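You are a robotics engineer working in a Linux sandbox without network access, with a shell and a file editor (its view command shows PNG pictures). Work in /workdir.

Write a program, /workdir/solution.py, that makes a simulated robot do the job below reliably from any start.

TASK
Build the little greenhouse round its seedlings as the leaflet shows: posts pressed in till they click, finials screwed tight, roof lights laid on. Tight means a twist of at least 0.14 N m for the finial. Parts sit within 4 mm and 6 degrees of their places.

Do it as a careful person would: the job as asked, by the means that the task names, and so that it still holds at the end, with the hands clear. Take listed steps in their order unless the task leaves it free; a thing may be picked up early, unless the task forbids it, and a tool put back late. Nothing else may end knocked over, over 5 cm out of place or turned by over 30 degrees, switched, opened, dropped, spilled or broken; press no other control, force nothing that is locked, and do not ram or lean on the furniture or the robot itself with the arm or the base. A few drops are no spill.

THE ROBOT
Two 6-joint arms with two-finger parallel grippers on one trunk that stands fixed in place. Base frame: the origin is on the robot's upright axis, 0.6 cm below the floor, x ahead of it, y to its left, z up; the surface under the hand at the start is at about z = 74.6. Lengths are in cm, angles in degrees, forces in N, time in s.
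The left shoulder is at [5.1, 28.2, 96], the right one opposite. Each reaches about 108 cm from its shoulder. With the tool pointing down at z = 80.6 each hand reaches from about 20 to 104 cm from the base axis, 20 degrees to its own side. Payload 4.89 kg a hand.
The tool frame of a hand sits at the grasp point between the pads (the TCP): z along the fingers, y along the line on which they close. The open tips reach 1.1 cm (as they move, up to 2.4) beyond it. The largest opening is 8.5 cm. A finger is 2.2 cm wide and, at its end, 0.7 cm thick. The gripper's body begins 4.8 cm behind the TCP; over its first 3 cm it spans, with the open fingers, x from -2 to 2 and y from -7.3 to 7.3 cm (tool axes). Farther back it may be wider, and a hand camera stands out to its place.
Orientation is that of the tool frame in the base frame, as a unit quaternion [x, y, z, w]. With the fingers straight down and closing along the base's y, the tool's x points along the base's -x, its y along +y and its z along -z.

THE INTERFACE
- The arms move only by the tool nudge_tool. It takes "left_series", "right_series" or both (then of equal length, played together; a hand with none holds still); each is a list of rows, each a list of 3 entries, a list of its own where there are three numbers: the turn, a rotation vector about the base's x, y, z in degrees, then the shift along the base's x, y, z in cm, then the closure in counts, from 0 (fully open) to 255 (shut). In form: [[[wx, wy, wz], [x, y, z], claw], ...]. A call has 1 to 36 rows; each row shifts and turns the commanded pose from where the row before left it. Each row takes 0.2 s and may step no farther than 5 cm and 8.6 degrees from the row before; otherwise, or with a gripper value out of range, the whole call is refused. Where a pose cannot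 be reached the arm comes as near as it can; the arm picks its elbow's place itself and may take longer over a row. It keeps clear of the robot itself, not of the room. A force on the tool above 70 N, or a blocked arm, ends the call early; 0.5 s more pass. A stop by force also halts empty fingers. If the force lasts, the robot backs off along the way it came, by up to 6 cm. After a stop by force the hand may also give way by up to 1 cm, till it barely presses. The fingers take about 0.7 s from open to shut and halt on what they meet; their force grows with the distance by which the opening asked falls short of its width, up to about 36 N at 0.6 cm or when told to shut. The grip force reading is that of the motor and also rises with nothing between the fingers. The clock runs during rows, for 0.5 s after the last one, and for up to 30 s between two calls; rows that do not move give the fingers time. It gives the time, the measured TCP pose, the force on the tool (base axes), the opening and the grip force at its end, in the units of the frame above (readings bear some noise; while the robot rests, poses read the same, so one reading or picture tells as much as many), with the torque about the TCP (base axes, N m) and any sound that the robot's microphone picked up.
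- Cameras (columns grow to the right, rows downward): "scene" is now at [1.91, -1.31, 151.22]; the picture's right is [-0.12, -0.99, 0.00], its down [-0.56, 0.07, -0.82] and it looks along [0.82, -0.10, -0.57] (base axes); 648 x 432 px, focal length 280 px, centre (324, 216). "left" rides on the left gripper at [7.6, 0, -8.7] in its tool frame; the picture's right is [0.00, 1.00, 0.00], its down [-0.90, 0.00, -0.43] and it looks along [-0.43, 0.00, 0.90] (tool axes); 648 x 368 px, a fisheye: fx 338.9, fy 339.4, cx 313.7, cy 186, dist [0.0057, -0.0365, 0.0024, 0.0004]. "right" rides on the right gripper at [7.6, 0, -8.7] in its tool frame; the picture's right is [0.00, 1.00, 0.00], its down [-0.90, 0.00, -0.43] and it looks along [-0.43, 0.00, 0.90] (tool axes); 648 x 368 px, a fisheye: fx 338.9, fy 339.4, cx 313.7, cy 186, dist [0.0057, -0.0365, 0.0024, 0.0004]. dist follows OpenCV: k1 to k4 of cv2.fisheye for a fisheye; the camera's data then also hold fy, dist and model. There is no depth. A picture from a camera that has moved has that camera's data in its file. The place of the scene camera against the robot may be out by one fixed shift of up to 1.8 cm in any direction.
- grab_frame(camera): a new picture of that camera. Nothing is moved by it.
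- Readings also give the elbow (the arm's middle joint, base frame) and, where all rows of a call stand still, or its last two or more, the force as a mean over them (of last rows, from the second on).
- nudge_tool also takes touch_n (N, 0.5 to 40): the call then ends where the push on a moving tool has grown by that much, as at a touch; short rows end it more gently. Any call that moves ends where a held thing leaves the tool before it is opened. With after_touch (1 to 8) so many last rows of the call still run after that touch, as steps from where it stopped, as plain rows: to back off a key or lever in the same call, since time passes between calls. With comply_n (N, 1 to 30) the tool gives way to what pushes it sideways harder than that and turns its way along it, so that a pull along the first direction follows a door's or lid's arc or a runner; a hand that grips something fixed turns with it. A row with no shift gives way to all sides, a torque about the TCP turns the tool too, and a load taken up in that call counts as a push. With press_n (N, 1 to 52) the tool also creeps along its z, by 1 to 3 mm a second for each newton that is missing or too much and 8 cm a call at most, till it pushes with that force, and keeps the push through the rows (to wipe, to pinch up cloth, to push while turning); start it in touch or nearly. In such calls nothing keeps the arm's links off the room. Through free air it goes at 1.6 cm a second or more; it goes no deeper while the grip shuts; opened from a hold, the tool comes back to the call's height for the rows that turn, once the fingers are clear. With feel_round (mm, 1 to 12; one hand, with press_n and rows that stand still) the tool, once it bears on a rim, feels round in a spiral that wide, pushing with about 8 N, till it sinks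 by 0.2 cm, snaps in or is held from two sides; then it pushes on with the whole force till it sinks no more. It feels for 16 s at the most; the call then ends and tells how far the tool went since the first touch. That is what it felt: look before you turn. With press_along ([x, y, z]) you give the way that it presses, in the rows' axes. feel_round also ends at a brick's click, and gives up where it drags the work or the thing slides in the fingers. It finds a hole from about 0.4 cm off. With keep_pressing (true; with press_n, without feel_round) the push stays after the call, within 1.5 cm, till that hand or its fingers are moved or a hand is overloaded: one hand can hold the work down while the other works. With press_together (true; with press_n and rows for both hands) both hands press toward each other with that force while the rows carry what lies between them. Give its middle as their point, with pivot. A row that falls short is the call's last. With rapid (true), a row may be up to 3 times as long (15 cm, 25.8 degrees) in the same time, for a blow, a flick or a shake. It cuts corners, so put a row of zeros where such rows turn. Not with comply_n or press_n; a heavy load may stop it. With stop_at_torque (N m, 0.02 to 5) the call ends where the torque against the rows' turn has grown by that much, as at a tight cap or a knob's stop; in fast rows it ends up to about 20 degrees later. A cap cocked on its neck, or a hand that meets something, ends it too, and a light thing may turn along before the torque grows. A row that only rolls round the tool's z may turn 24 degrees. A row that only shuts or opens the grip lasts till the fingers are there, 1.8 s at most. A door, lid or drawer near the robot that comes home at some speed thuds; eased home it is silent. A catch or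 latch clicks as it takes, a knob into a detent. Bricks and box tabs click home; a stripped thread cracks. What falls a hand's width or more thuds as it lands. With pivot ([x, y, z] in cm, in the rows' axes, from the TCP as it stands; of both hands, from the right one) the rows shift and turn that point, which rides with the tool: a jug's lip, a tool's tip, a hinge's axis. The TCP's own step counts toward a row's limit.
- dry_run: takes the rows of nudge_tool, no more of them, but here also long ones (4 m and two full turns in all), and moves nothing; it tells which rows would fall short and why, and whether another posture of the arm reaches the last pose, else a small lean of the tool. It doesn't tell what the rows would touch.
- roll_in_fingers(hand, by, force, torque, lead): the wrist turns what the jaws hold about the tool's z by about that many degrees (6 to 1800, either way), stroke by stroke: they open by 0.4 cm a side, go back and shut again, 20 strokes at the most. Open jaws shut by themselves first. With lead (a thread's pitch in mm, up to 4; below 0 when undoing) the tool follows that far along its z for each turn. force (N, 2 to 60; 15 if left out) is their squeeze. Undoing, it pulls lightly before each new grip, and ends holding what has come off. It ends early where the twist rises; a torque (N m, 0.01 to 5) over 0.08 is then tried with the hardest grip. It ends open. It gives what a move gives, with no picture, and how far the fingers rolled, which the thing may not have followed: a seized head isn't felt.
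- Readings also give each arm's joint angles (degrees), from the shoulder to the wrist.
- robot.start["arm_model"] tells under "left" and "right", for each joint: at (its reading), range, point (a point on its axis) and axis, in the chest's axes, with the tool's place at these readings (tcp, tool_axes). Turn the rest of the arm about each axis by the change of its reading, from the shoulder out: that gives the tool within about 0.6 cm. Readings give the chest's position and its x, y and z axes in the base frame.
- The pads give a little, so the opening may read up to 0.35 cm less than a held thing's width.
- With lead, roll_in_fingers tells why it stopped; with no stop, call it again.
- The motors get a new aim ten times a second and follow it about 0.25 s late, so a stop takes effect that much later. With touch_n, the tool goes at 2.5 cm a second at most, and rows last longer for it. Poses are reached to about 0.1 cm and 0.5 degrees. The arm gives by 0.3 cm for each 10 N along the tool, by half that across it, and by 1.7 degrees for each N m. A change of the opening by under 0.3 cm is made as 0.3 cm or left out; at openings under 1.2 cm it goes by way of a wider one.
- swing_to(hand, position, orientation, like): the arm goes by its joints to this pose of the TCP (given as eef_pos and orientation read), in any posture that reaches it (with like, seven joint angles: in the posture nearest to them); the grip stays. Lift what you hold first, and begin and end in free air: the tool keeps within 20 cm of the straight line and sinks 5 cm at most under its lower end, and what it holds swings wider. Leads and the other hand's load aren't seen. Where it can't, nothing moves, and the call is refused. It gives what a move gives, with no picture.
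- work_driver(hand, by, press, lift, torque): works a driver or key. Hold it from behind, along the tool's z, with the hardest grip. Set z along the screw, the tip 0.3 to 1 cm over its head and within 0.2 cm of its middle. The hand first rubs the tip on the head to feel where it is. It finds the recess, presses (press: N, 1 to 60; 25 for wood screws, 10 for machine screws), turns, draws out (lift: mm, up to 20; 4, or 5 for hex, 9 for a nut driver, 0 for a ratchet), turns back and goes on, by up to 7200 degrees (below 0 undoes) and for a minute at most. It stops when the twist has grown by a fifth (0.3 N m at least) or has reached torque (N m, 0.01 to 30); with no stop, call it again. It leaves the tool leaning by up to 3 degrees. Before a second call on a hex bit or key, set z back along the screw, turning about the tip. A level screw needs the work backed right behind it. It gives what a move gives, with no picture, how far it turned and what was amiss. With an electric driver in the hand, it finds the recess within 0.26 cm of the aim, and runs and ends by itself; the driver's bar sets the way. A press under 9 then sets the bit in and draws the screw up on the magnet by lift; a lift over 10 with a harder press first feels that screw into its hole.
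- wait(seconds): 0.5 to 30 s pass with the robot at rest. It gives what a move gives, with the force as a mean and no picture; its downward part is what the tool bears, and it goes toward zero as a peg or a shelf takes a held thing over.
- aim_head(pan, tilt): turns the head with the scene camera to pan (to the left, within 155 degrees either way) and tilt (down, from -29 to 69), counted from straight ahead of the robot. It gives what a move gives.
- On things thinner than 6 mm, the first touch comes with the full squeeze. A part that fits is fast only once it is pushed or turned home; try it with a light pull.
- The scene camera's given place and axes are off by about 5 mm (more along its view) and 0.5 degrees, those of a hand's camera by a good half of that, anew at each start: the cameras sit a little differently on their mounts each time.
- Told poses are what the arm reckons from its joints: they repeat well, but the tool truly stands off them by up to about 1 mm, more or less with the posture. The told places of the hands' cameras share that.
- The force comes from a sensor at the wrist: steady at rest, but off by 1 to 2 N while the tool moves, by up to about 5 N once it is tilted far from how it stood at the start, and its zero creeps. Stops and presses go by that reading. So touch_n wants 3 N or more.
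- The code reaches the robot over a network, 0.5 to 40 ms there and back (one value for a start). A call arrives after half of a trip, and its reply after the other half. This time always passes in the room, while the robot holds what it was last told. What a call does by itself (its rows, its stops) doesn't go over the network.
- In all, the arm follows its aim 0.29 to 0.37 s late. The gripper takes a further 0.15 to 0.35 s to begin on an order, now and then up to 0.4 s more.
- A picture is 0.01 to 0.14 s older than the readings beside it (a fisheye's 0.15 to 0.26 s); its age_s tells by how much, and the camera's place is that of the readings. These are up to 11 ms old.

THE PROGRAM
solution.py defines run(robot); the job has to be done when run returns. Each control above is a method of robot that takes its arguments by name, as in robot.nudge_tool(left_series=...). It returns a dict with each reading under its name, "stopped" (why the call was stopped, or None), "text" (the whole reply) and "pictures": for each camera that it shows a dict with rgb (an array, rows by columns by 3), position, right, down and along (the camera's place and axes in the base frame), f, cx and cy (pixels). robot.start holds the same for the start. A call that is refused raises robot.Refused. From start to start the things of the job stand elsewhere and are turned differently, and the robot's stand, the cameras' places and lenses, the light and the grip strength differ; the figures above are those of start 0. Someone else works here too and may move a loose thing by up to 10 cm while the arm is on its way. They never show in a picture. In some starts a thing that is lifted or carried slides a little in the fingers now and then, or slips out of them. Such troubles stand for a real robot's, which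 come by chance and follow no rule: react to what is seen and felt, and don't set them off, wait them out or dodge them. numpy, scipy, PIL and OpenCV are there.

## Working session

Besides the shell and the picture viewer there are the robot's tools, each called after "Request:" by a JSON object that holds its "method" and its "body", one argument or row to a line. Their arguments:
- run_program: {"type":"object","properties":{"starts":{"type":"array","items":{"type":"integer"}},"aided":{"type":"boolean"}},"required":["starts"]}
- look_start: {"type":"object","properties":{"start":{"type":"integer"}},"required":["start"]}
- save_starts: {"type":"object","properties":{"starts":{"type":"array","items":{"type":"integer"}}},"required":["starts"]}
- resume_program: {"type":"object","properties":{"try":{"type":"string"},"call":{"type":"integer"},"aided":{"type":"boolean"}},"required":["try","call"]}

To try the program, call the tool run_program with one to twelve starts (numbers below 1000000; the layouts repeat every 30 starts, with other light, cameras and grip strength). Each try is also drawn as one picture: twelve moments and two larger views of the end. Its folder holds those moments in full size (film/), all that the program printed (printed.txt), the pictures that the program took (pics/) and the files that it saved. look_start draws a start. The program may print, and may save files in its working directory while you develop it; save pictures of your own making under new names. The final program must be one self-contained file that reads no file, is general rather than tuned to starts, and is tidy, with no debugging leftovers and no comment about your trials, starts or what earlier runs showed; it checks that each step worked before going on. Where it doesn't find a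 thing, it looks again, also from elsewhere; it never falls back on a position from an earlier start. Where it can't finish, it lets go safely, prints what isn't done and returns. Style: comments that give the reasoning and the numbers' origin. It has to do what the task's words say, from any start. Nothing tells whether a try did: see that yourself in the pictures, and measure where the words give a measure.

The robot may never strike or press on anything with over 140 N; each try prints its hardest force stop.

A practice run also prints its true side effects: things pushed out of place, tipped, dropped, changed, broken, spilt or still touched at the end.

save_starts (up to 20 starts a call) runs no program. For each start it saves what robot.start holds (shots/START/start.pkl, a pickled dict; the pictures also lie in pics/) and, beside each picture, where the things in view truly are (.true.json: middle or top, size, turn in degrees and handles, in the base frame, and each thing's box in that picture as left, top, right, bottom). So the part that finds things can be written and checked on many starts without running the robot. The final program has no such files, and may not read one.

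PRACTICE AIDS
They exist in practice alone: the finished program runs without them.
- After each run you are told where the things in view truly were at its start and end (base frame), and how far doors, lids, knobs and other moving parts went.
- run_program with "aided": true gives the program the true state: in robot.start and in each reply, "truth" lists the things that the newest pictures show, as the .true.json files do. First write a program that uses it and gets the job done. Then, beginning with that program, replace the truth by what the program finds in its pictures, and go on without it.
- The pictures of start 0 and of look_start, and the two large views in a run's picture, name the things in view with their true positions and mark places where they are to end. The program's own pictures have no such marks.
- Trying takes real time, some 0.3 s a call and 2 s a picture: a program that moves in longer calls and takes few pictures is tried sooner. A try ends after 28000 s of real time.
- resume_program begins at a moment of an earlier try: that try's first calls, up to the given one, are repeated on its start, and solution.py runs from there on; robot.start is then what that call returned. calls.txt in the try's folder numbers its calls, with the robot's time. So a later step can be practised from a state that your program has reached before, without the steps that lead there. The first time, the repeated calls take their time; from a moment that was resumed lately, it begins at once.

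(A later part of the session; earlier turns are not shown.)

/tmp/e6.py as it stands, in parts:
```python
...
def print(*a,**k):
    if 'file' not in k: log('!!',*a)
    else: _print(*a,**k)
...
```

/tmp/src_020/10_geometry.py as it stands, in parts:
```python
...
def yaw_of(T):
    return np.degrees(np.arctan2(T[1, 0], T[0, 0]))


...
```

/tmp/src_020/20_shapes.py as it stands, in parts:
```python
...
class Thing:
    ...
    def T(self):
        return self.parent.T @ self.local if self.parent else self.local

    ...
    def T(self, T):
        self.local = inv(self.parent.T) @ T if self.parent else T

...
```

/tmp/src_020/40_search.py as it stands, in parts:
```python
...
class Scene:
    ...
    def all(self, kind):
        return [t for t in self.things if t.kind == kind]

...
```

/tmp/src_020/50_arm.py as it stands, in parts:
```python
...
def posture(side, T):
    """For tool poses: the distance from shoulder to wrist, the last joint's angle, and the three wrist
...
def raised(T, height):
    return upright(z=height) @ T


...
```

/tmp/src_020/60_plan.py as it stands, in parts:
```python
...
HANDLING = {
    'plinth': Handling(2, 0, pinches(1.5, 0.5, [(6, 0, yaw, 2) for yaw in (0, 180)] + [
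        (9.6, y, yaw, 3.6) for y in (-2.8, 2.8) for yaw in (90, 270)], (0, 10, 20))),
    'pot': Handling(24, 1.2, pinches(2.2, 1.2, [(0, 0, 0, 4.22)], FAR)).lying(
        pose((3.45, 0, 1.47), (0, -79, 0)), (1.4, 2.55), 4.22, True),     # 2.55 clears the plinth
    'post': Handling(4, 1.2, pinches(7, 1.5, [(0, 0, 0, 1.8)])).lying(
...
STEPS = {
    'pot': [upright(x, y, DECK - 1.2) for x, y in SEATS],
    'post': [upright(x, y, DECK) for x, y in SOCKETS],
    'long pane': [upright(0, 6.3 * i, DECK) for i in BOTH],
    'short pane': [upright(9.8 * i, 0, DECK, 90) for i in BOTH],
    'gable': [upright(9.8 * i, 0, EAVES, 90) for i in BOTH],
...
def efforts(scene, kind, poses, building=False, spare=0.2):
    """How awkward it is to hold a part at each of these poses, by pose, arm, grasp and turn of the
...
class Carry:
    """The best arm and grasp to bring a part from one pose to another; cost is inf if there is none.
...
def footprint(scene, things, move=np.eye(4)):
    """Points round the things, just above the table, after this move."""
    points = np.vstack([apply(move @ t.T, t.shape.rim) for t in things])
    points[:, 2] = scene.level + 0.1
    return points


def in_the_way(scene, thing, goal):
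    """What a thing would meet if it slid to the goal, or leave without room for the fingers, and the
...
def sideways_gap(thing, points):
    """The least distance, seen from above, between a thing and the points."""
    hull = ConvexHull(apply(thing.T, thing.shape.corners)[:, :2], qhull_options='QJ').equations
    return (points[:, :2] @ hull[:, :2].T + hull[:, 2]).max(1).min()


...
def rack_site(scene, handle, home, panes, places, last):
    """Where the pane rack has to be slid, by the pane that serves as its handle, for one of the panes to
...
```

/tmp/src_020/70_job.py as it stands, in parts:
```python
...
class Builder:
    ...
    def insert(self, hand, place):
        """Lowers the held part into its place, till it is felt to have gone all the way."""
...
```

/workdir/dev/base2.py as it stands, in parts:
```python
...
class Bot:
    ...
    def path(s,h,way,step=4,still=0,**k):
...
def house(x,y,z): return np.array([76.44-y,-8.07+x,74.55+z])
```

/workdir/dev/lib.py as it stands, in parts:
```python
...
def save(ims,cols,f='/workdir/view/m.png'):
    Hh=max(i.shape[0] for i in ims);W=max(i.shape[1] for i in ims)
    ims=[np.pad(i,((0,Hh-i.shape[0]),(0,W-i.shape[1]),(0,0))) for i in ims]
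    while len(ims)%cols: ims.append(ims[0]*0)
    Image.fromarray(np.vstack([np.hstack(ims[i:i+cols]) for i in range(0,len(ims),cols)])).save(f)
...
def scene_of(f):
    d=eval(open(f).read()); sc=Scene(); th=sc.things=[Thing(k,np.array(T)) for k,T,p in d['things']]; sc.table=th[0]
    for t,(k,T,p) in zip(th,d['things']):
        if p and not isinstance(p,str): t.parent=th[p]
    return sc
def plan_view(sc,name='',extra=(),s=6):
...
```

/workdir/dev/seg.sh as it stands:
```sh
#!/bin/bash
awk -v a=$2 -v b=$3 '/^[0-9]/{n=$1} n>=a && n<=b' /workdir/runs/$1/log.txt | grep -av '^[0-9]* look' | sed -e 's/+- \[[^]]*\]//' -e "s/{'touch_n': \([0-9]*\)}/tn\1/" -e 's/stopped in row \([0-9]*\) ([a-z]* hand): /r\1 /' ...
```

```bash
cd /workdir && cat dev/vm.py; cat dev/lib.py | head -80; cat dev/t27.py
```

```text
# vm.py run:n run:n ... overlays from several runs
import sys; sys.path.insert(0,'/workdir/dev')
from lib import *
ims=[]; R={}
for a in sys.argv[1:]:
    name,n,*z=a.split(':'); n=int(n); r=R[name]=R.get(name) or Run(name)
    while r.calls[n-r.off][0]!='grab_frame': n+=1
    v=r.view(n); os_=[]; fs=[f for f in r.fits if n in f['ns']]
    if z and z[0]!='z': fs=[f for f in fs if f['state'][f['index']][0].startswith(z[0])]
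    if fs:
        th,_=r.state(fs[-1])
        for i in {f['index'] for f in fs}: th[i].T=max([f for f in fs if f['index']==i],key=lambda f:f['share'])['after']
        for i in {f['index'] for f in fs}: os_+=[Outline(v,t,th,4) for t in family(th[i],th) if t is th[i] or t.kind!='pot']
    ims.append(overlay(v,os_,1.0,(400,300) if z and z[0]!='-' else None))
save(ims,min(3 if z and z[0]!='-' else 2,len(ims)))
import glob,pickle,json,os,sys,time
for _f in sorted(glob.glob('/workdir/src/*.py')): exec(compile(open(_f).read(),_f,'exec'))
from PIL import Image
def log(*a): pass
for _k in list(SHAPES): SHAPES["junk "+_k]=SHAPES[_k]
np.set_printoptions(precision=3,suppress=True,linewidth=200)
class H:
    def __init__(s,name,mount=None): s.name=name; s.mount=np.eye(4) if mount is None else mount
def load(f,hands):
    d=pickle.load(open(f,'rb')); h=hands[d['hand']]; l=d['last']; n=d['hand']
    h.T=pose(l[n+'_eef_pos'],Rotation.from_quat(l[n+'_orientation']).as_rotvec(degrees=True)); h.width=l[n+'_width']
    v=View(d['pic'],h); v.d=d; v.name=f.split('/')[-1][:-4]; return v
def hands0(): return {'left':H('left',np.load('/workdir/dev/mL0.npy')),'right':H('right',np.load('/workdir/dev/mR0.npy'))}
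def hands(): return {'left':H('left'),'right':H('right')}
def overlay(v,outlines,s=2,crop=None,gam=.75):
    im=(255*(v.rgb/255.)**gam).astype(np.uint8)
    os_=[o for o in outlines if o.view is v and len(o.points)]
    if crop and os_:
        P=np.vstack([o.pixels for o in os_]); c=(P.min(0)+P.max(0))/2; W,Hh=crop
        s=min(8,W/(np.ptp(P[:,0])+24),Hh/(np.ptp(P[:,1])+24)); off=np.array([W/2,Hh/2])-c*s
    elif crop: W,Hh=crop; s=W/648; off=np.zeros(2)
    else: W,Hh=int(648*s),int(368*s); off=np.zeros(2)
    im=cv2.warpAffine(im,np.array([[s,0,off[0]],[0,s,off[1]]]),(W,Hh),flags=cv2.INTER_CUBIC)
    for o in os_:
        d=o.offsets(); w=(o.strength*np.exp(-.5*((o.places-d[:,None])/.8)**2)).max(1)
        for p,k in zip(v.project(apply(o.thing.T,o.points))*s+off,w):
            cv2.circle(im,(int(p[0]*16),int(p[1]*16)),20,(0,255,255) if k>.15 else (255,0,255),-1,cv2.LINE_AA,4)
    cv2.putText(im,getattr(v,'name',''),(3,14),0,.5,(255,255,0),1)
    return im
def save(ims,cols,f='/workdir/view/m.png'):
    Hh=max(i.shape[0] for i in ims);W=max(i.shape[1] for i in ims)
    ims=[np.pad(i,((0,Hh-i.shape[0]),(0,W-i.shape[1]),(0,0))) for i in ims]
    while len(ims)%cols: ims.append(ims[0]*0)
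    Image.fromarray(np.vstack([np.hstack(ims[i:i+cols]) for i in range(0,len(ims),cols)])).save(f)
def truths(s):
    seen={}
    for f in glob.glob(f'/workdir/shots/{s}/pics/*.true.json'):
        for t in json.load(open(f))['things']: seen[(t['name'],tuple(np.round(t['centre'])))]=t
    for f in glob.glob(f'/workdir/runs/007_start{s}/S*.pkl'):
        for t in pickle.load(open(f,'rb'))['truth'] or []: seen[(t['name'],tuple(np.round(t['centre'])))]=t
    return list(seen.values())
from scipy.spatial import cKDTree
def shape_mode():
    """outline points follow a rebuilt shape"""
    def offsets(self):
        if not len(self.points): return np.zeros(0)
        P=self.thing.shape.edges[:,:3]; d,i=cKDTree(P).query(self.points)
        Q=np.where((d<.03)[:,None],P[i],self.points)
        return dot(self.view.project(apply(self.thing.T,Q))-self.pixels,self.across)
    Outline.offsets=offsets
def flat(z): return Thing('table',upright(0,0,z),shape=Shape(box('table',(40,130),100,(-2,-.5))))
def wire(v,ths,crop=(660,400),gam=.75):
    im=(255*(v.rgb/255.)**gam).astype(np.uint8); L=[]
    for t in ths:
        e=t.shape.edges; s=e[:,:3]-apply(inv(t.T),v.T[:3,3]); e=e[(dot(s,e[:,6:9])<0)|(dot(s,e[:,9:12])<0)]
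        L.append(v.project(apply(t.T,e[:,:3])))
    P=np.vstack(L); P=P[v.shows(P)]; c=(P.min(0)+P.max(0))/2; W,Hh=crop
    s=min(10,W/(np.ptp(P[:,0])+24),Hh/(np.ptp(P[:,1])+24)); off=np.array([W/2,Hh/2])-c*s
    im=cv2.warpAffine(im,np.array([[s,0,off[0]],[0,s,off[1]]]),(W,Hh),flags=cv2.INTER_CUBIC)
    for p in P*s+off: cv2.circle(im,(int(p[0]*16),int(p[1]*16)),16,(0,255,255),-1,cv2.LINE_AA,4)
    cv2.putText(im,getattr(v,'name',''),(3,14),0,.5,(255,255,0),1)
    return im
def ortho(v,T,xr,yr,res):
    X,Y=np.meshgrid(np.arange(xr[0],xr[1],res),np.arange(yr[1],yr[0],-res))
    uv=v.project(apply(T,np.stack([X,Y,0*X],-1))).astype(np.float32)
    from vis0 import grid
    return grid(cv2.remap(v.rgb,uv,None,cv2.INTER_CUBIC),xr,yr,res)
NAME={'greenhouse plinth':'plinth','potted seedling':'pot','corner post':'post','ridge beam':'beam'}
def true_things(s):
    tr=truths(s); Z=[t for t in tr if 'plinth' in t['name']][0]['centre'][2]-1.2; things=[]
    for t in tr:
        k=NAME.get(t['name'],t['name'])
        if k in SHAPES: things.append(Thing(k,upright(*t['centre'][:2],Z+{'post':1.7,'long pane':.6,'short pane':.6}.get(k,0),t['yaw']+(90 if k=='gable' else 0))))
    return Z,things
def rays_of(v,uv):
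    m=(np.asarray(uv,float)-v.centre)/v.focal; d=np.hypot(m[...,0],m[...,1])+1e-9; th=d.copy()
    for _ in range(8): th=d/np.polyval(v.lens,th*th)
    return np.concatenate([m*(np.sin(th)/d)[...,None],np.cos(th)[...,None]],-1)@v.T[:3,:3].T
def stream(f):
    out=[]
# finial attitude test: run:n (first of three close views)
import sys; sys.path.insert(0,'/workdir/dev')
import lib
from lib import *
ims=[]
for a in sys.argv[1:]:
    name,n=a.split(':'); r=Run(name.replace('/','_start')); n=int(n)
    fs=[f for f in r.fits if f['n']<=n and len(f['ns'])==3 and f['state'][f['index']][0]=='finial']; f=max([f for f in fs if f['n']==fs[-1]['n']],key=lambda f:f['share'])
    th,p=r.state(f); sc=Scene(); sc.things=th; sc.table=th[0]; V=[r.view(k) for k in f['ns']]; print(a,'d %.0f'%norm(V[0].T[:3,3]-f['after'][:3,3]),end=' ')
    for seek in (sc.seek,sc.seek_fallen):
        p.T=f['after']; L=[]; lib.log=lambda *a: L.append(a); seek(p,V,3); b=max(L,key=lambda a:a[2]*a[3],default=[0]*4)
        print('| %.2f %.2f tilt %.0f z %.1f'%(b[2],b[3],np.degrees(np.arccos(p.T[2,2]*.99999)),p.middle[2]-sc.level),end=' ')
    print(); ims+=[overlay(v,[Outline(v,p,th,4)],1,(200,200)) for v in V]
save(ims,6)
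```

```bash
cd /workdir && python dev/vm.py 020_start122:528:fin 020_start122:532:fin 020_start122:500:fin 020_start126:501:fin 020_start126:507:fin 020_start126:511:fin 020_start126:478:fin 020_start126:493:fin 020_start122:521:fin; sed -n 80,140p dev/lib.py
```

```text
    out=[]
    with open(f,'rb') as h:
        while True:
            try: out.append(pickle.load(h))
            except EOFError: return out
class Run:
    def __init__(s,name):
        s.dir=sorted(glob.glob(f'/workdir/runs/{name}*'))[0] if not os.path.isdir(f'/workdir/runs/{name}') else f'/workdir/runs/{name}'
        s.calls=stream(s.dir+'/calls.pkl'); s.fits=stream(s.dir+'/fits.pkl')
        first=[int(l.split()[0]) for l in open(s.dir+'/log.txt') if l[0].isdigit()][0]; s.off=first-1
    def reply(s,n): return s.calls[n-s.off][2]
    def view(s,n,mount=None):
        name,k,q=s.calls[n-s.off]; p=dict(q['pictures'][k['camera']]); p['rgb']=cv2.imdecode(p['rgb'],1); c=k['camera']
        m=n
        while c+'_eef_pos' not in s.reply(m): m-=1
        l=s.reply(m)
        if mount is None:
            f=[f for f in s.fits if f['hand']==c]; mount=min(f,key=lambda f:abs(f['n']-n))['mount'] if f else np.eye(4)
        h=H(c,mount); h.T=pose(l[c+'_eef_pos'],Rotation.from_quat(l[c+'_orientation']).as_rotvec(degrees=True)); h.width=l[c+'_width']
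        v=View(p,h); v.name=str(n); return v
    def state(s,f):
        th=[Thing(k,T) for k,T,p in f['state']]
        for t,(k,T,p) in zip(th,f['state']):
            if p is not None: t.attach(th[p])
        return th,th[f['index']]
def scene_of(f):
    d=eval(open(f).read()); sc=Scene(); th=sc.things=[Thing(k,np.array(T)) for k,T,p in d['things']]; sc.table=th[0]
    for t,(k,T,p) in zip(th,d['things']):
        if p and not isinstance(p,str): t.parent=th[p]
    return sc
def plan_view(sc,name='',extra=(),s=6):
    im=np.full((72*s,120*s,3),255,np.uint8); Ti=inv(sc.table.T)
    px=lambda P:(np.stack([118-apply(Ti,P)[...,1],66-apply(Ti,P)[...,0]],-1)*s).astype(np.int32)
    for t in sc.things[1:]:
        c={'plinth':(160,60,40),'pot':(230,120,60),'finial':(200,170,0),'roof light':(120,120,120)}.get(t.kind,(0,0,255) if 'pane' in t.kind else (0,140,60))
        cv2.polylines(im,[cv2.convexHull(px(apply(t.T,t.shape.corners)))],True,c,1,cv2.LINE_AA)
    for t in extra: cv2.polylines(im,[cv2.convexHull(px(apply(t.T,t.shape.corners)))],True,(255,0,255),1,cv2.LINE_AA)
    cv2.polylines(im,[px(apply(sc.table.T,np.array([(0,120,0),(0,0,0),(66,0,0)])))],False,(0,0,0),1)
    for side in (1,-1):
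        a=np.linspace(-1.3,1.3,60); cv2.polylines(im,[px(arm_base(side)+90*np.stack([np.cos(a),np.sin(a),0*a],-1))],False,(200,200,200),1)
    cv2.putText(im,str(name),(3,14),0,.5,(0,0,0),1); return im
```

View /workdir/view/m.png

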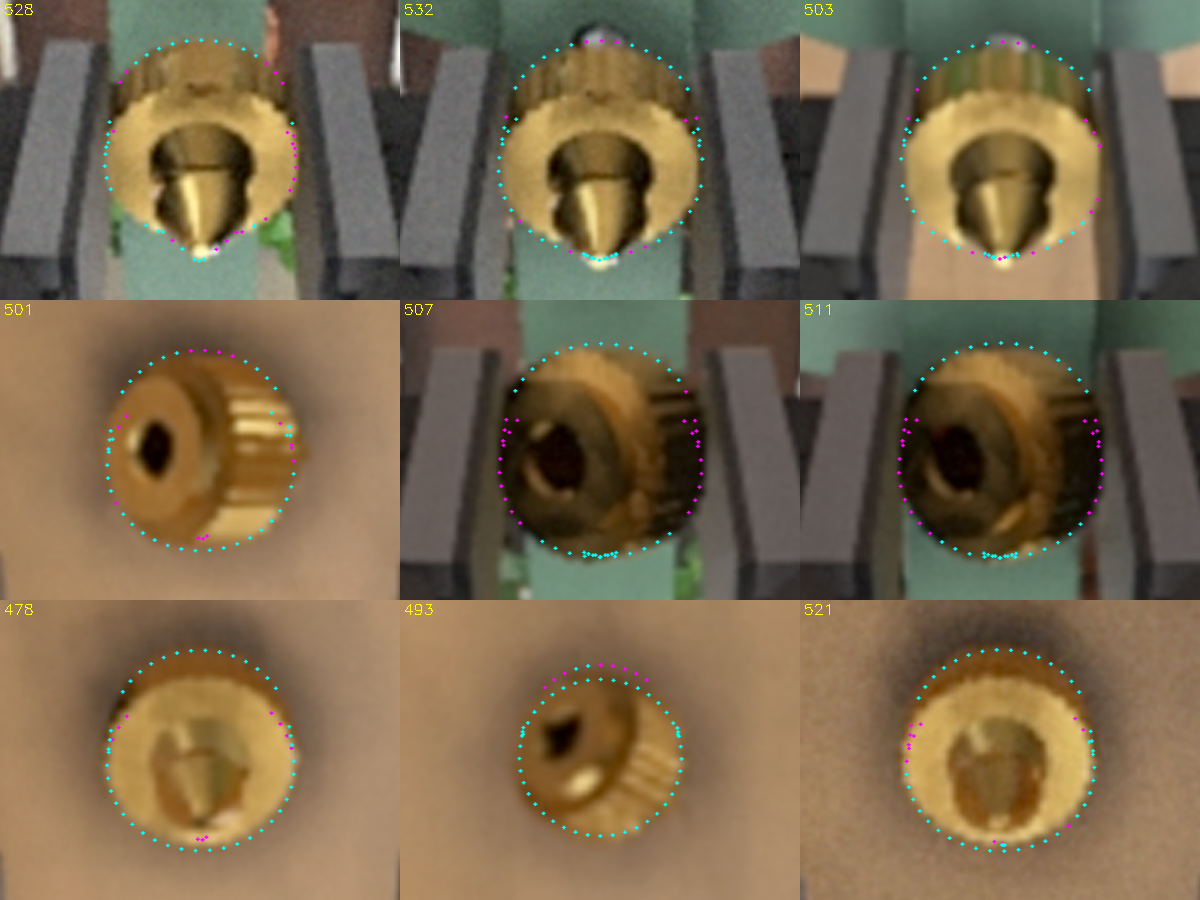

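```bash
cd /workdir && dev/seg.sh 020_start120 322 440 200 | grep -v '^ fit' | cut -c1-170 | head -120
```

```text
322 l 17 [-1.31 9.81 8.75] 0 p [79.27 8.39 100.03] F [0.3 -0.7 -0.8] w 8.51
inspect long pane
## checkpoint 323 place_rack
>> slide pane rack[91.09 24.94 74.94] short pane[84.75 22.69 75.55] [91.09 24.94 74.94]|-71
## checkpoint 323 w
>> install long pane [0. 6.3 2.4]|0
>> grasp long pane[97.47 27.15 75.53] left tilt 10 cost 3.1
324 l 13 [16.29 24.36 -6.9 ] 201 p [95.52 32.79 93.14] F [0.5 0.8 -0.9] w 1.81
326 l 3 [0.12 -0.14 -3.52] 201 p [95.62 32.7 89.57] F [0.5 -0.2 0.0] w 1.81
328 l 2 [-0.01 0.01 0.03] 201 p [95.62 32.68 89.6] F [0.3 0.2 -0.1] w 1.81
329 l 12 [-0.01 0.03 -4.5 ] 201 tn4 p [95.63 32.7 85.15] F [0.4 0.1 -0.1] w 1.81
330 l 1 [0. 0. 0.] 255 p [95.62 32.67 85.15] F [0.4 -1.1 0.3] w 0.4
331 l 5 [0.03 -0.04 4.53] 255 p [95.68 32.63 89.68] F [0.2 0.3 -0.8] w 0.4
>> insert [0. 6.3 2.4]|180
332 l 25 [-31.63 -39. 10.39] 255 p [91.98 31.22 101.61] F [1.0 1.0 -0.7] w 0.0 r5 the held thing left the tool; the commanded pose is now the measured one
!! the long pane has slipped out; trying again
333 wait r 0 {'seconds': 0.5} p [37.99 -31.95 105.98] F [0.4 0.5 -1.2] w 2.79
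>> let_go 
334 l 1 [0. 0. 0.] 225 p [91.96 31.17 101.65] F [0.6 0.2 -0.5] w 1.01
335 l 5 [-0.4 0.05 4.5 ] 225 p [91.49 31.27 106.15] F [0.1 0.1 -1.3] w 1.01
>> find_again long pane[94.31 25.92 74.95]
336 l 11 [-5.92 -5.35 1.87] 0 p [85.62 25.93 107.97] F [0.8 0.7 -1.3] w 8.51
338 l 7 [-2.97 11.99 1.06] 0 p [82.71 37.87 109.05] F [0.6 -0.2 0.1] w 8.51
340 l 11 [6.61 -23.95 -1.92] 0 p [89.33 13.93 107.11] F [1.3 0.3 -1.5] w 8.51
seek long pane 0.25016022 0.10900147132111146
seek long pane 0.14436072 0.07065376364567341
seek long pane 0.142064 0.057487761902224745
fallen long pane 1.5843223739265653 0.7771321207008879 [93.02 26.79 78.62] [-0.89 -0.31 0.33]
fallen long pane 1.5698439582632886 0.6314666961245475 [92.8 26.71 78.69] [-0.9 -0.31 0.31]
fallen long pane 1.5505161592140941 0.636021814669552 [92.73 26.68 78.73] [-0.9 -0.32 0.29]
fallen long pane 1.5499911253114063 0.8081962551101858 [92.98 26.78 78.65] [-0.89 -0.31 0.34]
fallen long pane 1.5264737804485613 0.45401337640135075 [92.84 26.69 78.62] [-0.93 -0.28 0.23]
fallen long pane 1.5030301261005945 0.8869283309180898 [92.99 26.78 78.65] [-0.89 -0.31 0.34]
fallen long pane 1.470580733865661 0.4449700460212752 [92.34 26.47 77.52] [-0.94 -0.34 -0.06]
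fallen long pane 1.4242839191774868 0.23602551198393099 [93.05 27.11 77.31] [-0.91 -0.2 -0.37]
fallen long pane 1.4091010476980381 0.3923607886745956 [92.36 26.51 76.76] [-0.9 -0.31 -0.31]
fallen long pane 1.3992621150054891 0.245198955258055 [92.72 27.03 77.5 ] [-0.85 -0.17 -0.5 ]
fallen long pane 1.398316509853565 0.3144718450869618 [92.33 27.15 78.71] [-0.99 -0.17 0.02]
fallen long pane 1.3439966911654837 0.2099850207455474 [92.28 26.74 78.67] [-0.73 -0.13 -0.67]
342 l 8 [0.93 12.85 -7.47] 0 p [90.27 26.79 99.65] F [0.4 -0.5 0.2] w 8.51
344 l 7 [-4.75 11.99 0.14] 0 p [85.51 38.83 99.77] F [0.8 -0.6 -0.9] w 8.51
346 l 11 [5.67 -24.05 -0.98] 0 p [91.18 14.73 98.83] F [0.8 0.0 -1.0] w 8.51
fallen long pane 1.5269138184693751 0.7581121311598139 [92.92 26.78 78.73] [-0.89 -0.31 0.33]
fallen long pane 1.5219713686283018 0.714477037503817 [92.9 26.77 78.73] [-0.89 -0.31 0.32]
fallen long pane 1.5180399290976645 0.5916046041830081 [92.75 26.72 78.77] [-0.9 -0.31 0.3 ]
fallen long pane 1.5166358434825338 0.7366257939322144 [92.94 26.79 78.72] [-0.89 -0.31 0.33]
fallen long pane 1.4796144925945722 0.5532838426528941 [92.65 26.68 78.81] [-0.91 -0.31 0.29]
fallen long pane 1.4746343010738803 0.9608071421603247 [92.93 26.78 78.73] [0.89 0.31 -0.33]
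fallen long pane 1.473675184657349 0.21622501867989968 [92.72 26.93 77.81] [-0.97 -0.23 -0.08]
fallen long pane 1.4707587578762782 0.7978746164606836 [92.8 26.73 78.76] [0.9 0.31 -0.31]
fallen long pane 1.4666660794161916 0.355703401121547 [92.31 26.51 77.6 ] [-0.94 -0.33 -0.04]
fallen long pane 1.4624910390971442 0.40088605478641154 [92.32 26.52 77.57] [-0.94 -0.33 -0.05]
fallen long pane 1.4538152488461709 0.9892511228672272 [92.94 26.79 78.74] [0.89 0.31 -0.33]
fallen long pane 1.4529806646753223 0.9912582918806419 [92.94 26.79 78.74] [0.89 0.31 -0.33]
>> install long pane [0. 6.3 2.4]|0
>> set_aside gable[92.02 43.79 74.95] 
>> grasp gable[92.02 43.79 74.95] left tilt 0 cost 0.2
348 l 13 [-0.41 29.89 -12.03] 159 p [90.82 44.61 86.85] F [1.0 0.1 -0.3] w 3.19
350 l 3 [-0.08 0.07 -3.55] 159 p [90.7 44.63 83.21] F [0.5 -0.1 -0.8] w 3.19
352 l 2 [0.01 0.06 0.09] 159 p [90.69 44.78 83.33] F [1.4 -0.5 0.1] w 3.19
353 l 12 [0.02 -0.09 -4.53] 159 tn4 p [90.75 44.67 78.78] F [0.8 0.1 0.3] w 3.19
354 l 1 [0. 0. 0.] 255 p [90.74 44.66 78.79] F [0.2 -0.2 0.8] w 1.81
355 l 5 [0. 0. 4.5] 255 p [90.72 44.66 83.27] F [0.5 -0.3 -0.8] w 1.81
>> put_down [92.37 45.7 74.95]|178
356 l 7 [0.2 1.1 -1.48] 255 p [90.97 45.76 81.82] F [0.2 -0.4 0.1] w 1.81
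357 l 1 [-0.05 0. -0.53] 255 p [90.85 45.76 81.34] F [1.0 -0.5 -0.5] w 1.81
358 l 5 [0.07 0. -2.05] 255 tn4 p [90.92 45.7 79.27] F [0.5 -0.6 -0.4] w 1.81
359 l 7 [-0. 0.06 -0.98] 255 tn4 p [90.93 45.78 78.8] F [0.4 -0.5 -0.5] w 1.81 r7 TOUCH
>> let_go 
360 l 1 [0. 0. 0.] 171 p [90.93 45.78 78.81] F [0.4 -0.3 -1.1] w 2.75
361 l 4 [0. 0. 4.5] 171 p [90.97 45.79 83.26] F [0.7 -0.1 -0.5] w 2.75
>> set_aside beam[74.12 40.49 74.95] 
>> grasp beam[74.12 40.49 74.95] left tilt 10 cost 0.9
362 l 9 [-20.16 -5.15 2.41] 141 p [70.74 40.58 85.74] F [1.3 0.1 -0.3] w 3.76
364 l 3 [-0.11 0.03 -3.57] 141 p [70.61 40.64 82.13] F [1.0 -0.2 -1.0] w 3.76
366 l 2 [0.11 -0.06 0.04] 141 p [70.74 40.56 82.15] F [0.8 0.1 -1.0] w 3.76
367 l 12 [-0.02 0.02 -4.48] 141 tn4 p [70.76 40.55 77.71] F [0.7 0.0 -0.6] w 3.76
368 l 1 [0. 0. 0.] 255 p [70.75 40.55 77.71] F [0.8 0.5 -1.0] w 2.39
369 l 5 [0. 0. 4.5] 255 p [70.75 40.57 82.23] F [1.3 -0.5 -1.1] w 0.0 r5 the held thing left the tool; the commanded pose is now the measured one
!! the beam has slipped out; trying again
370 wait r 0 {'seconds': 0.5} p [38.0 -31.94 105.98] F [0.3 0.2 -0.8] w 2.79
>> let_go 
371 l 1 [0. 0. 0.] 225 p [70.75 40.57 82.22] F [1.2 -0.3 -1.3] w 1.01
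372 l 4 [0. 0. 4.5] 225 p [70.77 40.55 86.76] F [1.0 -0.4 -0.9] w 1.01
>> find_again beam[74.04 40.44 74.95]
373 l 10 [0.41 -0.11 22.27] 0 p [71.14 40.41 109.02] F [0.9 -0.4 0.1] w 8.51
375 l 8 [-8.76 12.03 0.01] 0 p [62.37 52.43 109.0] F [1.0 -1.1 -0.6] w 8.51
377 l 12 [15.41 -23.99 0.03] 0 p [77.77 28.39 109.04] F [0.5 0.8 0.5] w 8.51
>> install long pane [0. 6.3 2.4]|0
>> set_aside beam[73.92 40.39 74.95] 
>> grasp beam[73.92 40.39 74.95] left tilt 0 cost 1.1
379 l 11 [-7.05 12.03 -23.52] 141 p [70.75 40.45 85.48] F [0.9 -0.1 -0.3] w 3.84
381 l 2 [-0.02 -0.03 -3.46] 141 p [70.7 40.41 82.09] F [0.8 -0.5 -0.1] w 3.84
383 l 2 [0.08 0.02 -0.07] 141 p [70.79 40.41 82.0] F [0.8 -0.5 0.1] w 3.84
384 l 12 [-0.01 0.02 -4.48] 141 tn4 p [70.84 40.42 77.51] F [1.0 0.3 -0.3] w 3.84
385 l 1 [0. 0. 0.] 255 p [70.84 40.42 77.52] F [0.9 0.0 -0.5] w 2.39
386 l 5 [0. 0. 4.5] 255 p [70.84 40.43 82.02] F [1.0 -0.5 -1.2] w 2.39
>> put_down [76.12 40.4 74.95]|178
387 l 4 [2.15 0.11 -1.5 ] 255 p [72.92 40.49 80.48] F [1.0 -0.3 -0.7] w 2.39
388 l 1 [0.07 0.05 -0.46] 255 p [73.04 40.61 80.07] F [0.0 -0.3 0.1] w 2.39
389 l 5 [-0.05 -0.07 -2.05] 255 tn4 p [73.04 40.51 78.02] F [0.9 0.3 -0.1] w 2.39
390 l 7 [-0.05 0.03 -1. ] 255 tn4 p [72.92 40.53 77.54] F [0.9 -0.1 0.4] w 2.39 r6 TOUCH
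>> let_go 
391 l 1 [0. 0. 0.] 153 p [72.92 40.53 77.55] F [0.9 0.1 0.2] w 3.4
392 l 4 [0. 0. 4.5] 153 p [72.94 40.54 81.99] F [1.2 0.0 -0.4] w 3.4
>> set_aside beam[76.12 40.4 74.95] 
>> grasp beam[76.12 40.4 74.95] left tilt 10 cost 1.9
393 l 5 [-0.14 0.01 3.68] 141 p [72.79 40.55 85.7] F [1.4 0.0 -0.9] w 3.8
395 l 3 [-0.11 -0.02 -3.53] 141 p [72.72 40.55 82.16] F [0.9 1.0 -0.7] w 3.8
397 l 2 [0. -0.03 0.01] 141 p [72.74 40.45 82.16] F [1.2 0.5 -0.1] w 3.8
398 l 12 [-0.02 0.07 -4.49] 141 tn4 p [72.71 40.64 77.73] F [1.0 0.3 0.1] w 3.8
399 l 1 [0.01 -0.12 -0.06] 141 p [72.72 40.52 77.7] F [1.5 0.0 -0.1] w 3.8
400 l 1 [0. 0. 0.] 255 p [72.72 40.53 77.7] F [1.3 -0.1 -0.3] w 2.39
401 l 5 [0. 0. 4.5] 255 p [72.73 40.47 82.2] F [1.3 0.3 -1.1] w 2.39
>> put_down [74.12 40.49 74.95]|178
402 l 4 [-1.93 0.17 -1.5 ] 255 p [70.76 40.6 80.69] F [1.5 -0.4 -0.6] w 2.39
403 l 1 [0.04 0.04 -0.49] 255 p [70.81 40.69 80.18] F [1.1 -0.1 -1.0] w 2.39
404 l 4 [-0.01 -0.05 -1.98] 255 tn4 p [70.79 40.65 78.29] F [1.0 -0.1 1.2] w 2.39
405 l 8 [0.01 -0.01 -1.09] 255 tn4 p [70.76 40.64 77.82] F [0.8 0.0 0.5] w 2.39 r6 TOUCH
>> let_go 
```

```bash
cd /workdir && cat dev/t9.py; ls runs/020_start124/cp_* | tail -30 | tr '\n' ' '; grep -a '>> ' runs/020_start124/log.txt | tail -22
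```

```text
from lib import *
D=pickle.load(open('dev/scenes.pkl','rb'))
def scene_of(s):
    sc=Scene(); sc.things=[Thing(k,T) for k,T,p in D[s]]; sc.table=sc.things[0]
    for t,(k,T,p) in zip(sc.things,D[s]):
        if p: t.attach(sc.things[p])
    return sc
def d(a,b): return '(%.0f,%.0f|%.0f)'%(*(b-a)[:2,3],yaw_of(inv(a)@b))
def tl(c,k): return '%s%d'%(c.arm[0],c.grasp.tilt)
if __name__=='__main__':
  for s in map(int,sys.argv[1:]) if sys.argv[1:] else D:
    sc=scene_of(s); t0=time.time(); pl=[t for t in sc.things if t.kind=='plinth'][0]
    site=building_site(sc,pl)
    if site is None: print(s,'NO SITE'); continue
    met,sw=in_the_way(sc,pl,site); print('==',s,'site',d(pl.T,site),[t.kind for t in met],'%.0fs'%(time.time()-t0),end=' ')
    for t in met:
        T=spare_place(sc,t,site@np.array(STEPS[t.kind]),sw); print('clear',T is not None and d(t.T,T),end=' ')
        if T is not None: t.T=T
    pl.T=site; rack=sc.all('pane rack')[0]; home=rack.T
    for k,places in STEPS.items():
        print(k,end=':')
        if 'pane' in k: places=sorted(places,key=lambda p:-norm((pl.T@p)[:3,3]-arm_base(1)))
        for i,p in enumerate(places):
            parts=[t for t in sc.things if t.kind==k and t.parent is not pl]
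            if 'pane' in k:
                fam=family(rack,sc.things)
                T=rack_site(sc,fam[1],home,parts,pl.T@np.array(places[i:]),len(fam)==2)
                if T is None or not np.allclose(T,rack.T): print('RACK',T is not None and (d(home,T),[t.kind for t in in_the_way(sc,rack,T)[0]]),end=' ')
                if T is not None: rack.T=T
            c,t=min([(Carry(sc,t,t.T,pl.T@p,True),t) for t in parts],key=lambda a:a[0].cost)
            if c.cost==np.inf:
                T=spare_place(sc,t,[pl.T@p],footprint(sc,[pl])); print('relay',T is not None and d(t.T,T),end='')
                if T is not None: t.T=T; c=Carry(sc,t,t.T,pl.T@p,True)
            print(tl(c,k)+'/%.0f'%c.cost if c.cost<np.inf else 'FAIL',end=' ')
            t.attach(pl); t.local=p
    print('%.0fs'%(time.time()-t0))
runs/020_start124/cp_0.txt runs/020_start124/cp_106.txt runs/020_start124/cp_126.txt runs/020_start124/cp_146.txt runs/020_start124/cp_165.txt runs/020_start124/cp_187.txt runs/020_start124/cp_209.txt runs/020_start124/cp_22.txt runs/020_start124/cp_229.txt runs/020_start124/cp_250.txt runs/020_start124/cp_279.txt runs/020_start124/cp_37.txt runs/020_start124/cp_68.txt runs/020_start124/cp_87.txt >> grasp post[77.51 22.81 76.08] left tilt 0 cost 0.4
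>> insert  [-9.8  6.3  2.4]|0
>> let_go  plinth[74.63  0.07 74.44]
>> install post [ 9.8 -6.3  2.4]|0
>> grasp post[77.3  27.8  76.08] left tilt 0 cost 0.4
>> insert  [ 9.8 -6.3  2.4]|90
>> let_go  plinth[74.69  0.   74.44]
>> install post [9.8 6.3 2.4]|0
>> grasp post[77.1  32.8  76.08] left tilt 0 cost 0.1
>> insert  [9.8 6.3 2.4]|90
>> let_go  plinth[74.65  0.06 74.44]
>> slide pane rack[90.29 26.59 74.38] short pane[83.54 26.88 74.98] [90.29 26.59 74.38]|-92
>> install long pane [ 0.  -6.3  2.4]|0
>> grasp long pane[92.54 26.5  74.98] left tilt 0 cost 1.2
>> insert  [ 0.  -6.3  2.4]|0
>> let_go  plinth[74.7   0.11 74.44]
>> slide pane rack[90.29 26.59 74.38] short pane[83.54 26.88 74.98] 
>> slide pane rack[90.29 26.59 74.38] short pane[83.54 26.88 74.98] 
>> slide pane rack[90.29 26.59 74.38] short pane[83.54 26.88 74.98] 
>> slide pane rack[90.29 26.59 74.38] short pane[83.54 26.88 74.98] 
>> slide pane rack[90.29 26.59 74.38] short pane[83.54 26.88 74.98] 
>> slide pane rack[90.29 26.59 74.38] short pane[83.54 26.88 74.98] 
```

```bash
cd /workdir && cat > dev/t28.py <<'E'
import sys; sys.path.insert(0,'/workdir/dev')
import lib
from lib import *
ims=[]
for f in sys.argv[1:]:
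    sc=scene_of(f); house=sc.things[1]; rack=sc.all('pane rack')[0]
    panes=[t for t in sc.all('long pane') if t.parent is rack]; handle=min([t for t in sc.all('short pane')],key=lambda p:p.local[1,3])
    done=[t.local for t in sc.all('long pane') if t.parent is house]
    places=house.T@np.array([p for p in STEPS['long pane'] if not any(np.allclose(p,d) for d in done)])
    print('put',efforts(sc,'long pane',places,building=True).min(-1),'take',efforts(sc,'long pane',[panes[0].T]).min(-1))
    def bs(scene,thing,handle,poses,costs,serves):
        print('finite',np.isfinite(costs).sum()); import collections; C=collections.Counter()
        for i in np.argsort(costs)[:400]:
            if costs[i]==np.inf: break
            start=thing.T; met,swept=in_the_way(scene,thing,poses[i])
            c=Carry(scene,handle,handle.T,poses[i]@inv(start)@handle.T,slide=True).cost
            thing.T=poses[i]; s=serves(); thing.T=start
            C[tuple(t.kind for t in met),c<np.inf,s]+=1
        print(C)
    lib.best_shift=bs
    rack_site(sc,handle,rack.T,panes,places,False)
    ims.append(plan_view(sc,f))
save(ims,2)
E
python dev/t28.py runs/020_start124/cp_279.txt runs/020_start131/cp_284.txt
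```

```text
put [[[0.161 0.562 1.112 1.76  0.577]
  [0.308 0.706 1.254 1.901 0.731]]] take [[[inf inf inf inf inf]
  [inf inf inf inf inf]]]
finite 1265
Counter({(('post rack',), np.True_, True): 279, (('leaflet', 'post rack'), np.True_, True): 60, (('post rack', 'gable'), np.True_, True): 31, (('leaflet',), np.True_, True): 14, (('plinth', 'post rack'), np.True_, True): 6, (('post rack', 'finial'), np.True_, True): 4, (('plinth', 'post rack', 'post'), np.True_, True): 4, (('post rack', 'gable', 'finial'), np.True_, True): 1, (('plinth', 'post rack', 'finial'), np.True_, True): 1})
put [[[0.287 0.681 1.226 1.87  0.713]
  [0.188 0.592 1.144 2.037 0.602]]] take [[[inf inf inf inf inf]
  [inf inf inf inf inf]]]
finite 1227
Counter({(('post rack',), np.True_, True): 204, (('post rack', 'gable'), np.True_, True): 96, (('leaflet', 'post rack'), np.True_, True): 50, (('plinth', 'post rack'), np.True_, True): 19, (('plinth', 'post rack', 'gable'), np.True_, True): 16, (('leaflet',), np.True_, True): 9, (('plinth', 'post rack', 'post', 'gable'), np.True_, True): 3, (('plinth', 'post rack', 'post'), np.True_, True): 3})
```

View /workdir/view/m.png

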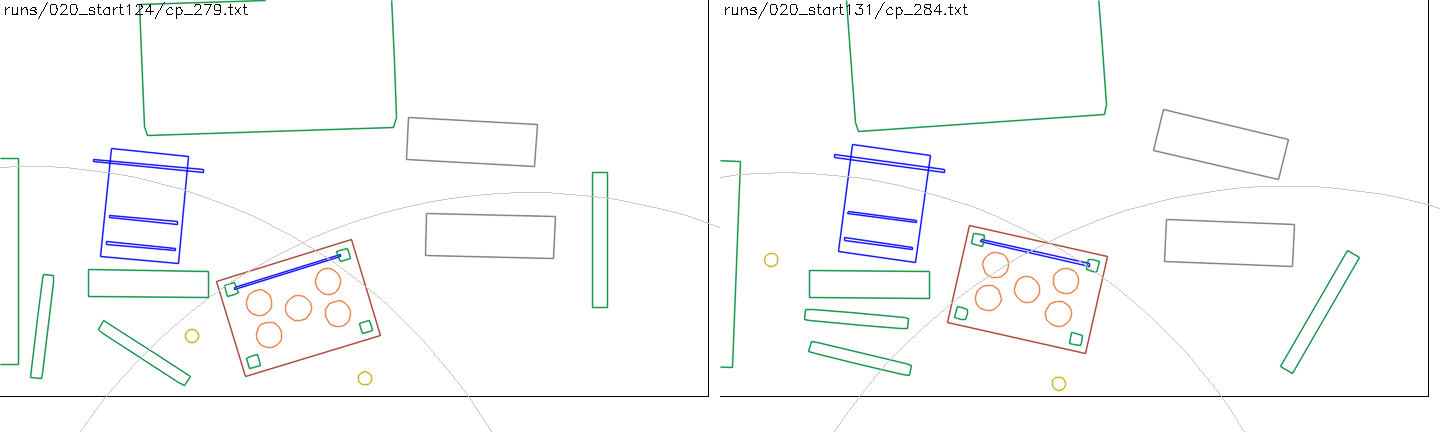

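```bash
cd /workdir && cat > dev/t29.py <<'E'
import sys; sys.path.insert(0,'/workdir/dev')
from lib import *
import collections
S=collections.defaultdict(dict)
for d in sorted(glob.glob('runs/0[12]*')):
    cps=sorted(glob.glob(d+'/cp_*.txt'),key=lambda f:int(f.split('_')[-1][:-4]))
    s=int(d.split('start')[-1].split('_')[0])
    for f in cps[:3]:
        try: sc=scene_of(f)
        except Exception as e: continue
        if len(sc.things)>20: S[s%30][s]=(sc,f); break
out={}
for l in sorted(S):
    for s,(sc,f) in S[l].items():
        far=max(sc.all('long pane'),key=lambda t:t.T[0,3]); h=HANDLING['long pane']
        st=min(posture(1,raised(far.T@t@g.T,4.5))[0] for g in h.grasps for t in h.turns)
        gap=sideways_gap(sc.all('post rack')[0],footprint(sc,sc.all('pane rack')))
        print(l,s,'table',sc.table.T[:3,3].round(1),'%.1f'%yaw_of(sc.table.T),'stretch %.1f gap %.1f'%(st,gap)); out[s]=f
pickle.dump(out,open('dev/cps.pkl','wb'))
E
python dev/t29.py
```

```text
0 0 table [ 55.6 -63.2  74.6] -2.5 stretch 82.9 gap 5.3
0 120 table [ 55.6 -62.8  75. ] -2.5 stretch 83.1 gap 5.3
1 1 table [ 61.2 -64.8  74.6] 2.0 stretch 81.4 gap 4.8
1 121 table [ 61.2 -64.4  74.1] 2.0 stretch 81.2 gap 4.9
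2 2 table [ 52.  -70.4  73.1] -5.5 stretch 86.9 gap 3.2
2 122 table [ 52.  -70.4  74.6] -5.5 stretch 87.2 gap 3.2
3 3 table [ 58.  -80.4  74.3] 1.0 stretch 79.9 gap 2.6
3 123 table [ 56.8 -80.4  73.5] 0.5 stretch 79.7 gap 2.6
4 4 table [ 62.8 -68.4  73.9] 2.5 stretch 82.2 gap 1.2
4 124 table [ 63.6 -68.8  74.4] 3.0 stretch 82.4 gap 1.2
5 5 table [ 65.6 -69.6  73.5] 6.5 stretch 79.6 gap 3.7
5 125 table [ 66.  -70.   73.7] 7.0 stretch 79.6 gap 3.7
6 6 table [ 57.2 -73.6  74.4] -0.5 stretch 83.1 gap 2.4
6 126 table [ 56.8 -72.8  74.6] -0.5 stretch 83.2 gap 2.4
7 7 table [ 50.8 -70.8  74.9] -6.5 stretch 87.9 gap 2.9
7 127 table [ 51.2 -69.6  73.8] -6.5 stretch 87.7 gap 2.9
8 8 table [ 65.6 -66.4  73. ] 4.5 stretch 80.1 gap 4.7
8 128 table [ 65.6 -66.   73.6] 4.5 stretch 80.1 gap 4.7
9 9 table [ 53.6 -65.6  74.3] -3.5 stretch 82.7 gap 2.4
9 129 table [ 53.6 -65.2  73.4] -3.5 stretch 82.4 gap 2.4
10 10 table [ 54.  -79.2  73.5] -3.5 stretch 88.2 gap 2.3
10 130 table [ 54.  -79.2  73.8] -3.5 stretch 88.2 gap 2.4
11 11 table [ 61.6 -65.2  73.2] 1.5 stretch 83.4 gap 1.5
11 131 table [ 61.6 -64.   73.1] 1.5 stretch 83.4 gap 1.5
12 12 table [ 62.8 -72.4  74.5] 3.5 stretch 83.1 gap 2.1
13 13 table [ 50.  -77.6  74.6] -6.0 stretch 85.7 gap 2.2
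14 14 table [ 60.  -62.4  74.1] 2.0 stretch 79.7 gap 2.1
15 15 table [ 63.2 -78.   73.9] 3.5 stretch 81.0 gap 2.5
16 16 table [ 64.4 -56.8  74.2] 5.5 stretch 78.8 gap 2.6
17 17 table [ 53.6 -83.6  74.2] -3.5 stretch 89.4 gap 3.8
18 18 table [ 60.8 -76.8  73.5] 0.5 stretch 84.7 gap 2.9
19 19 table [ 63.6 -67.6  73.7] 2.5 stretch 83.1 gap 3.4
```

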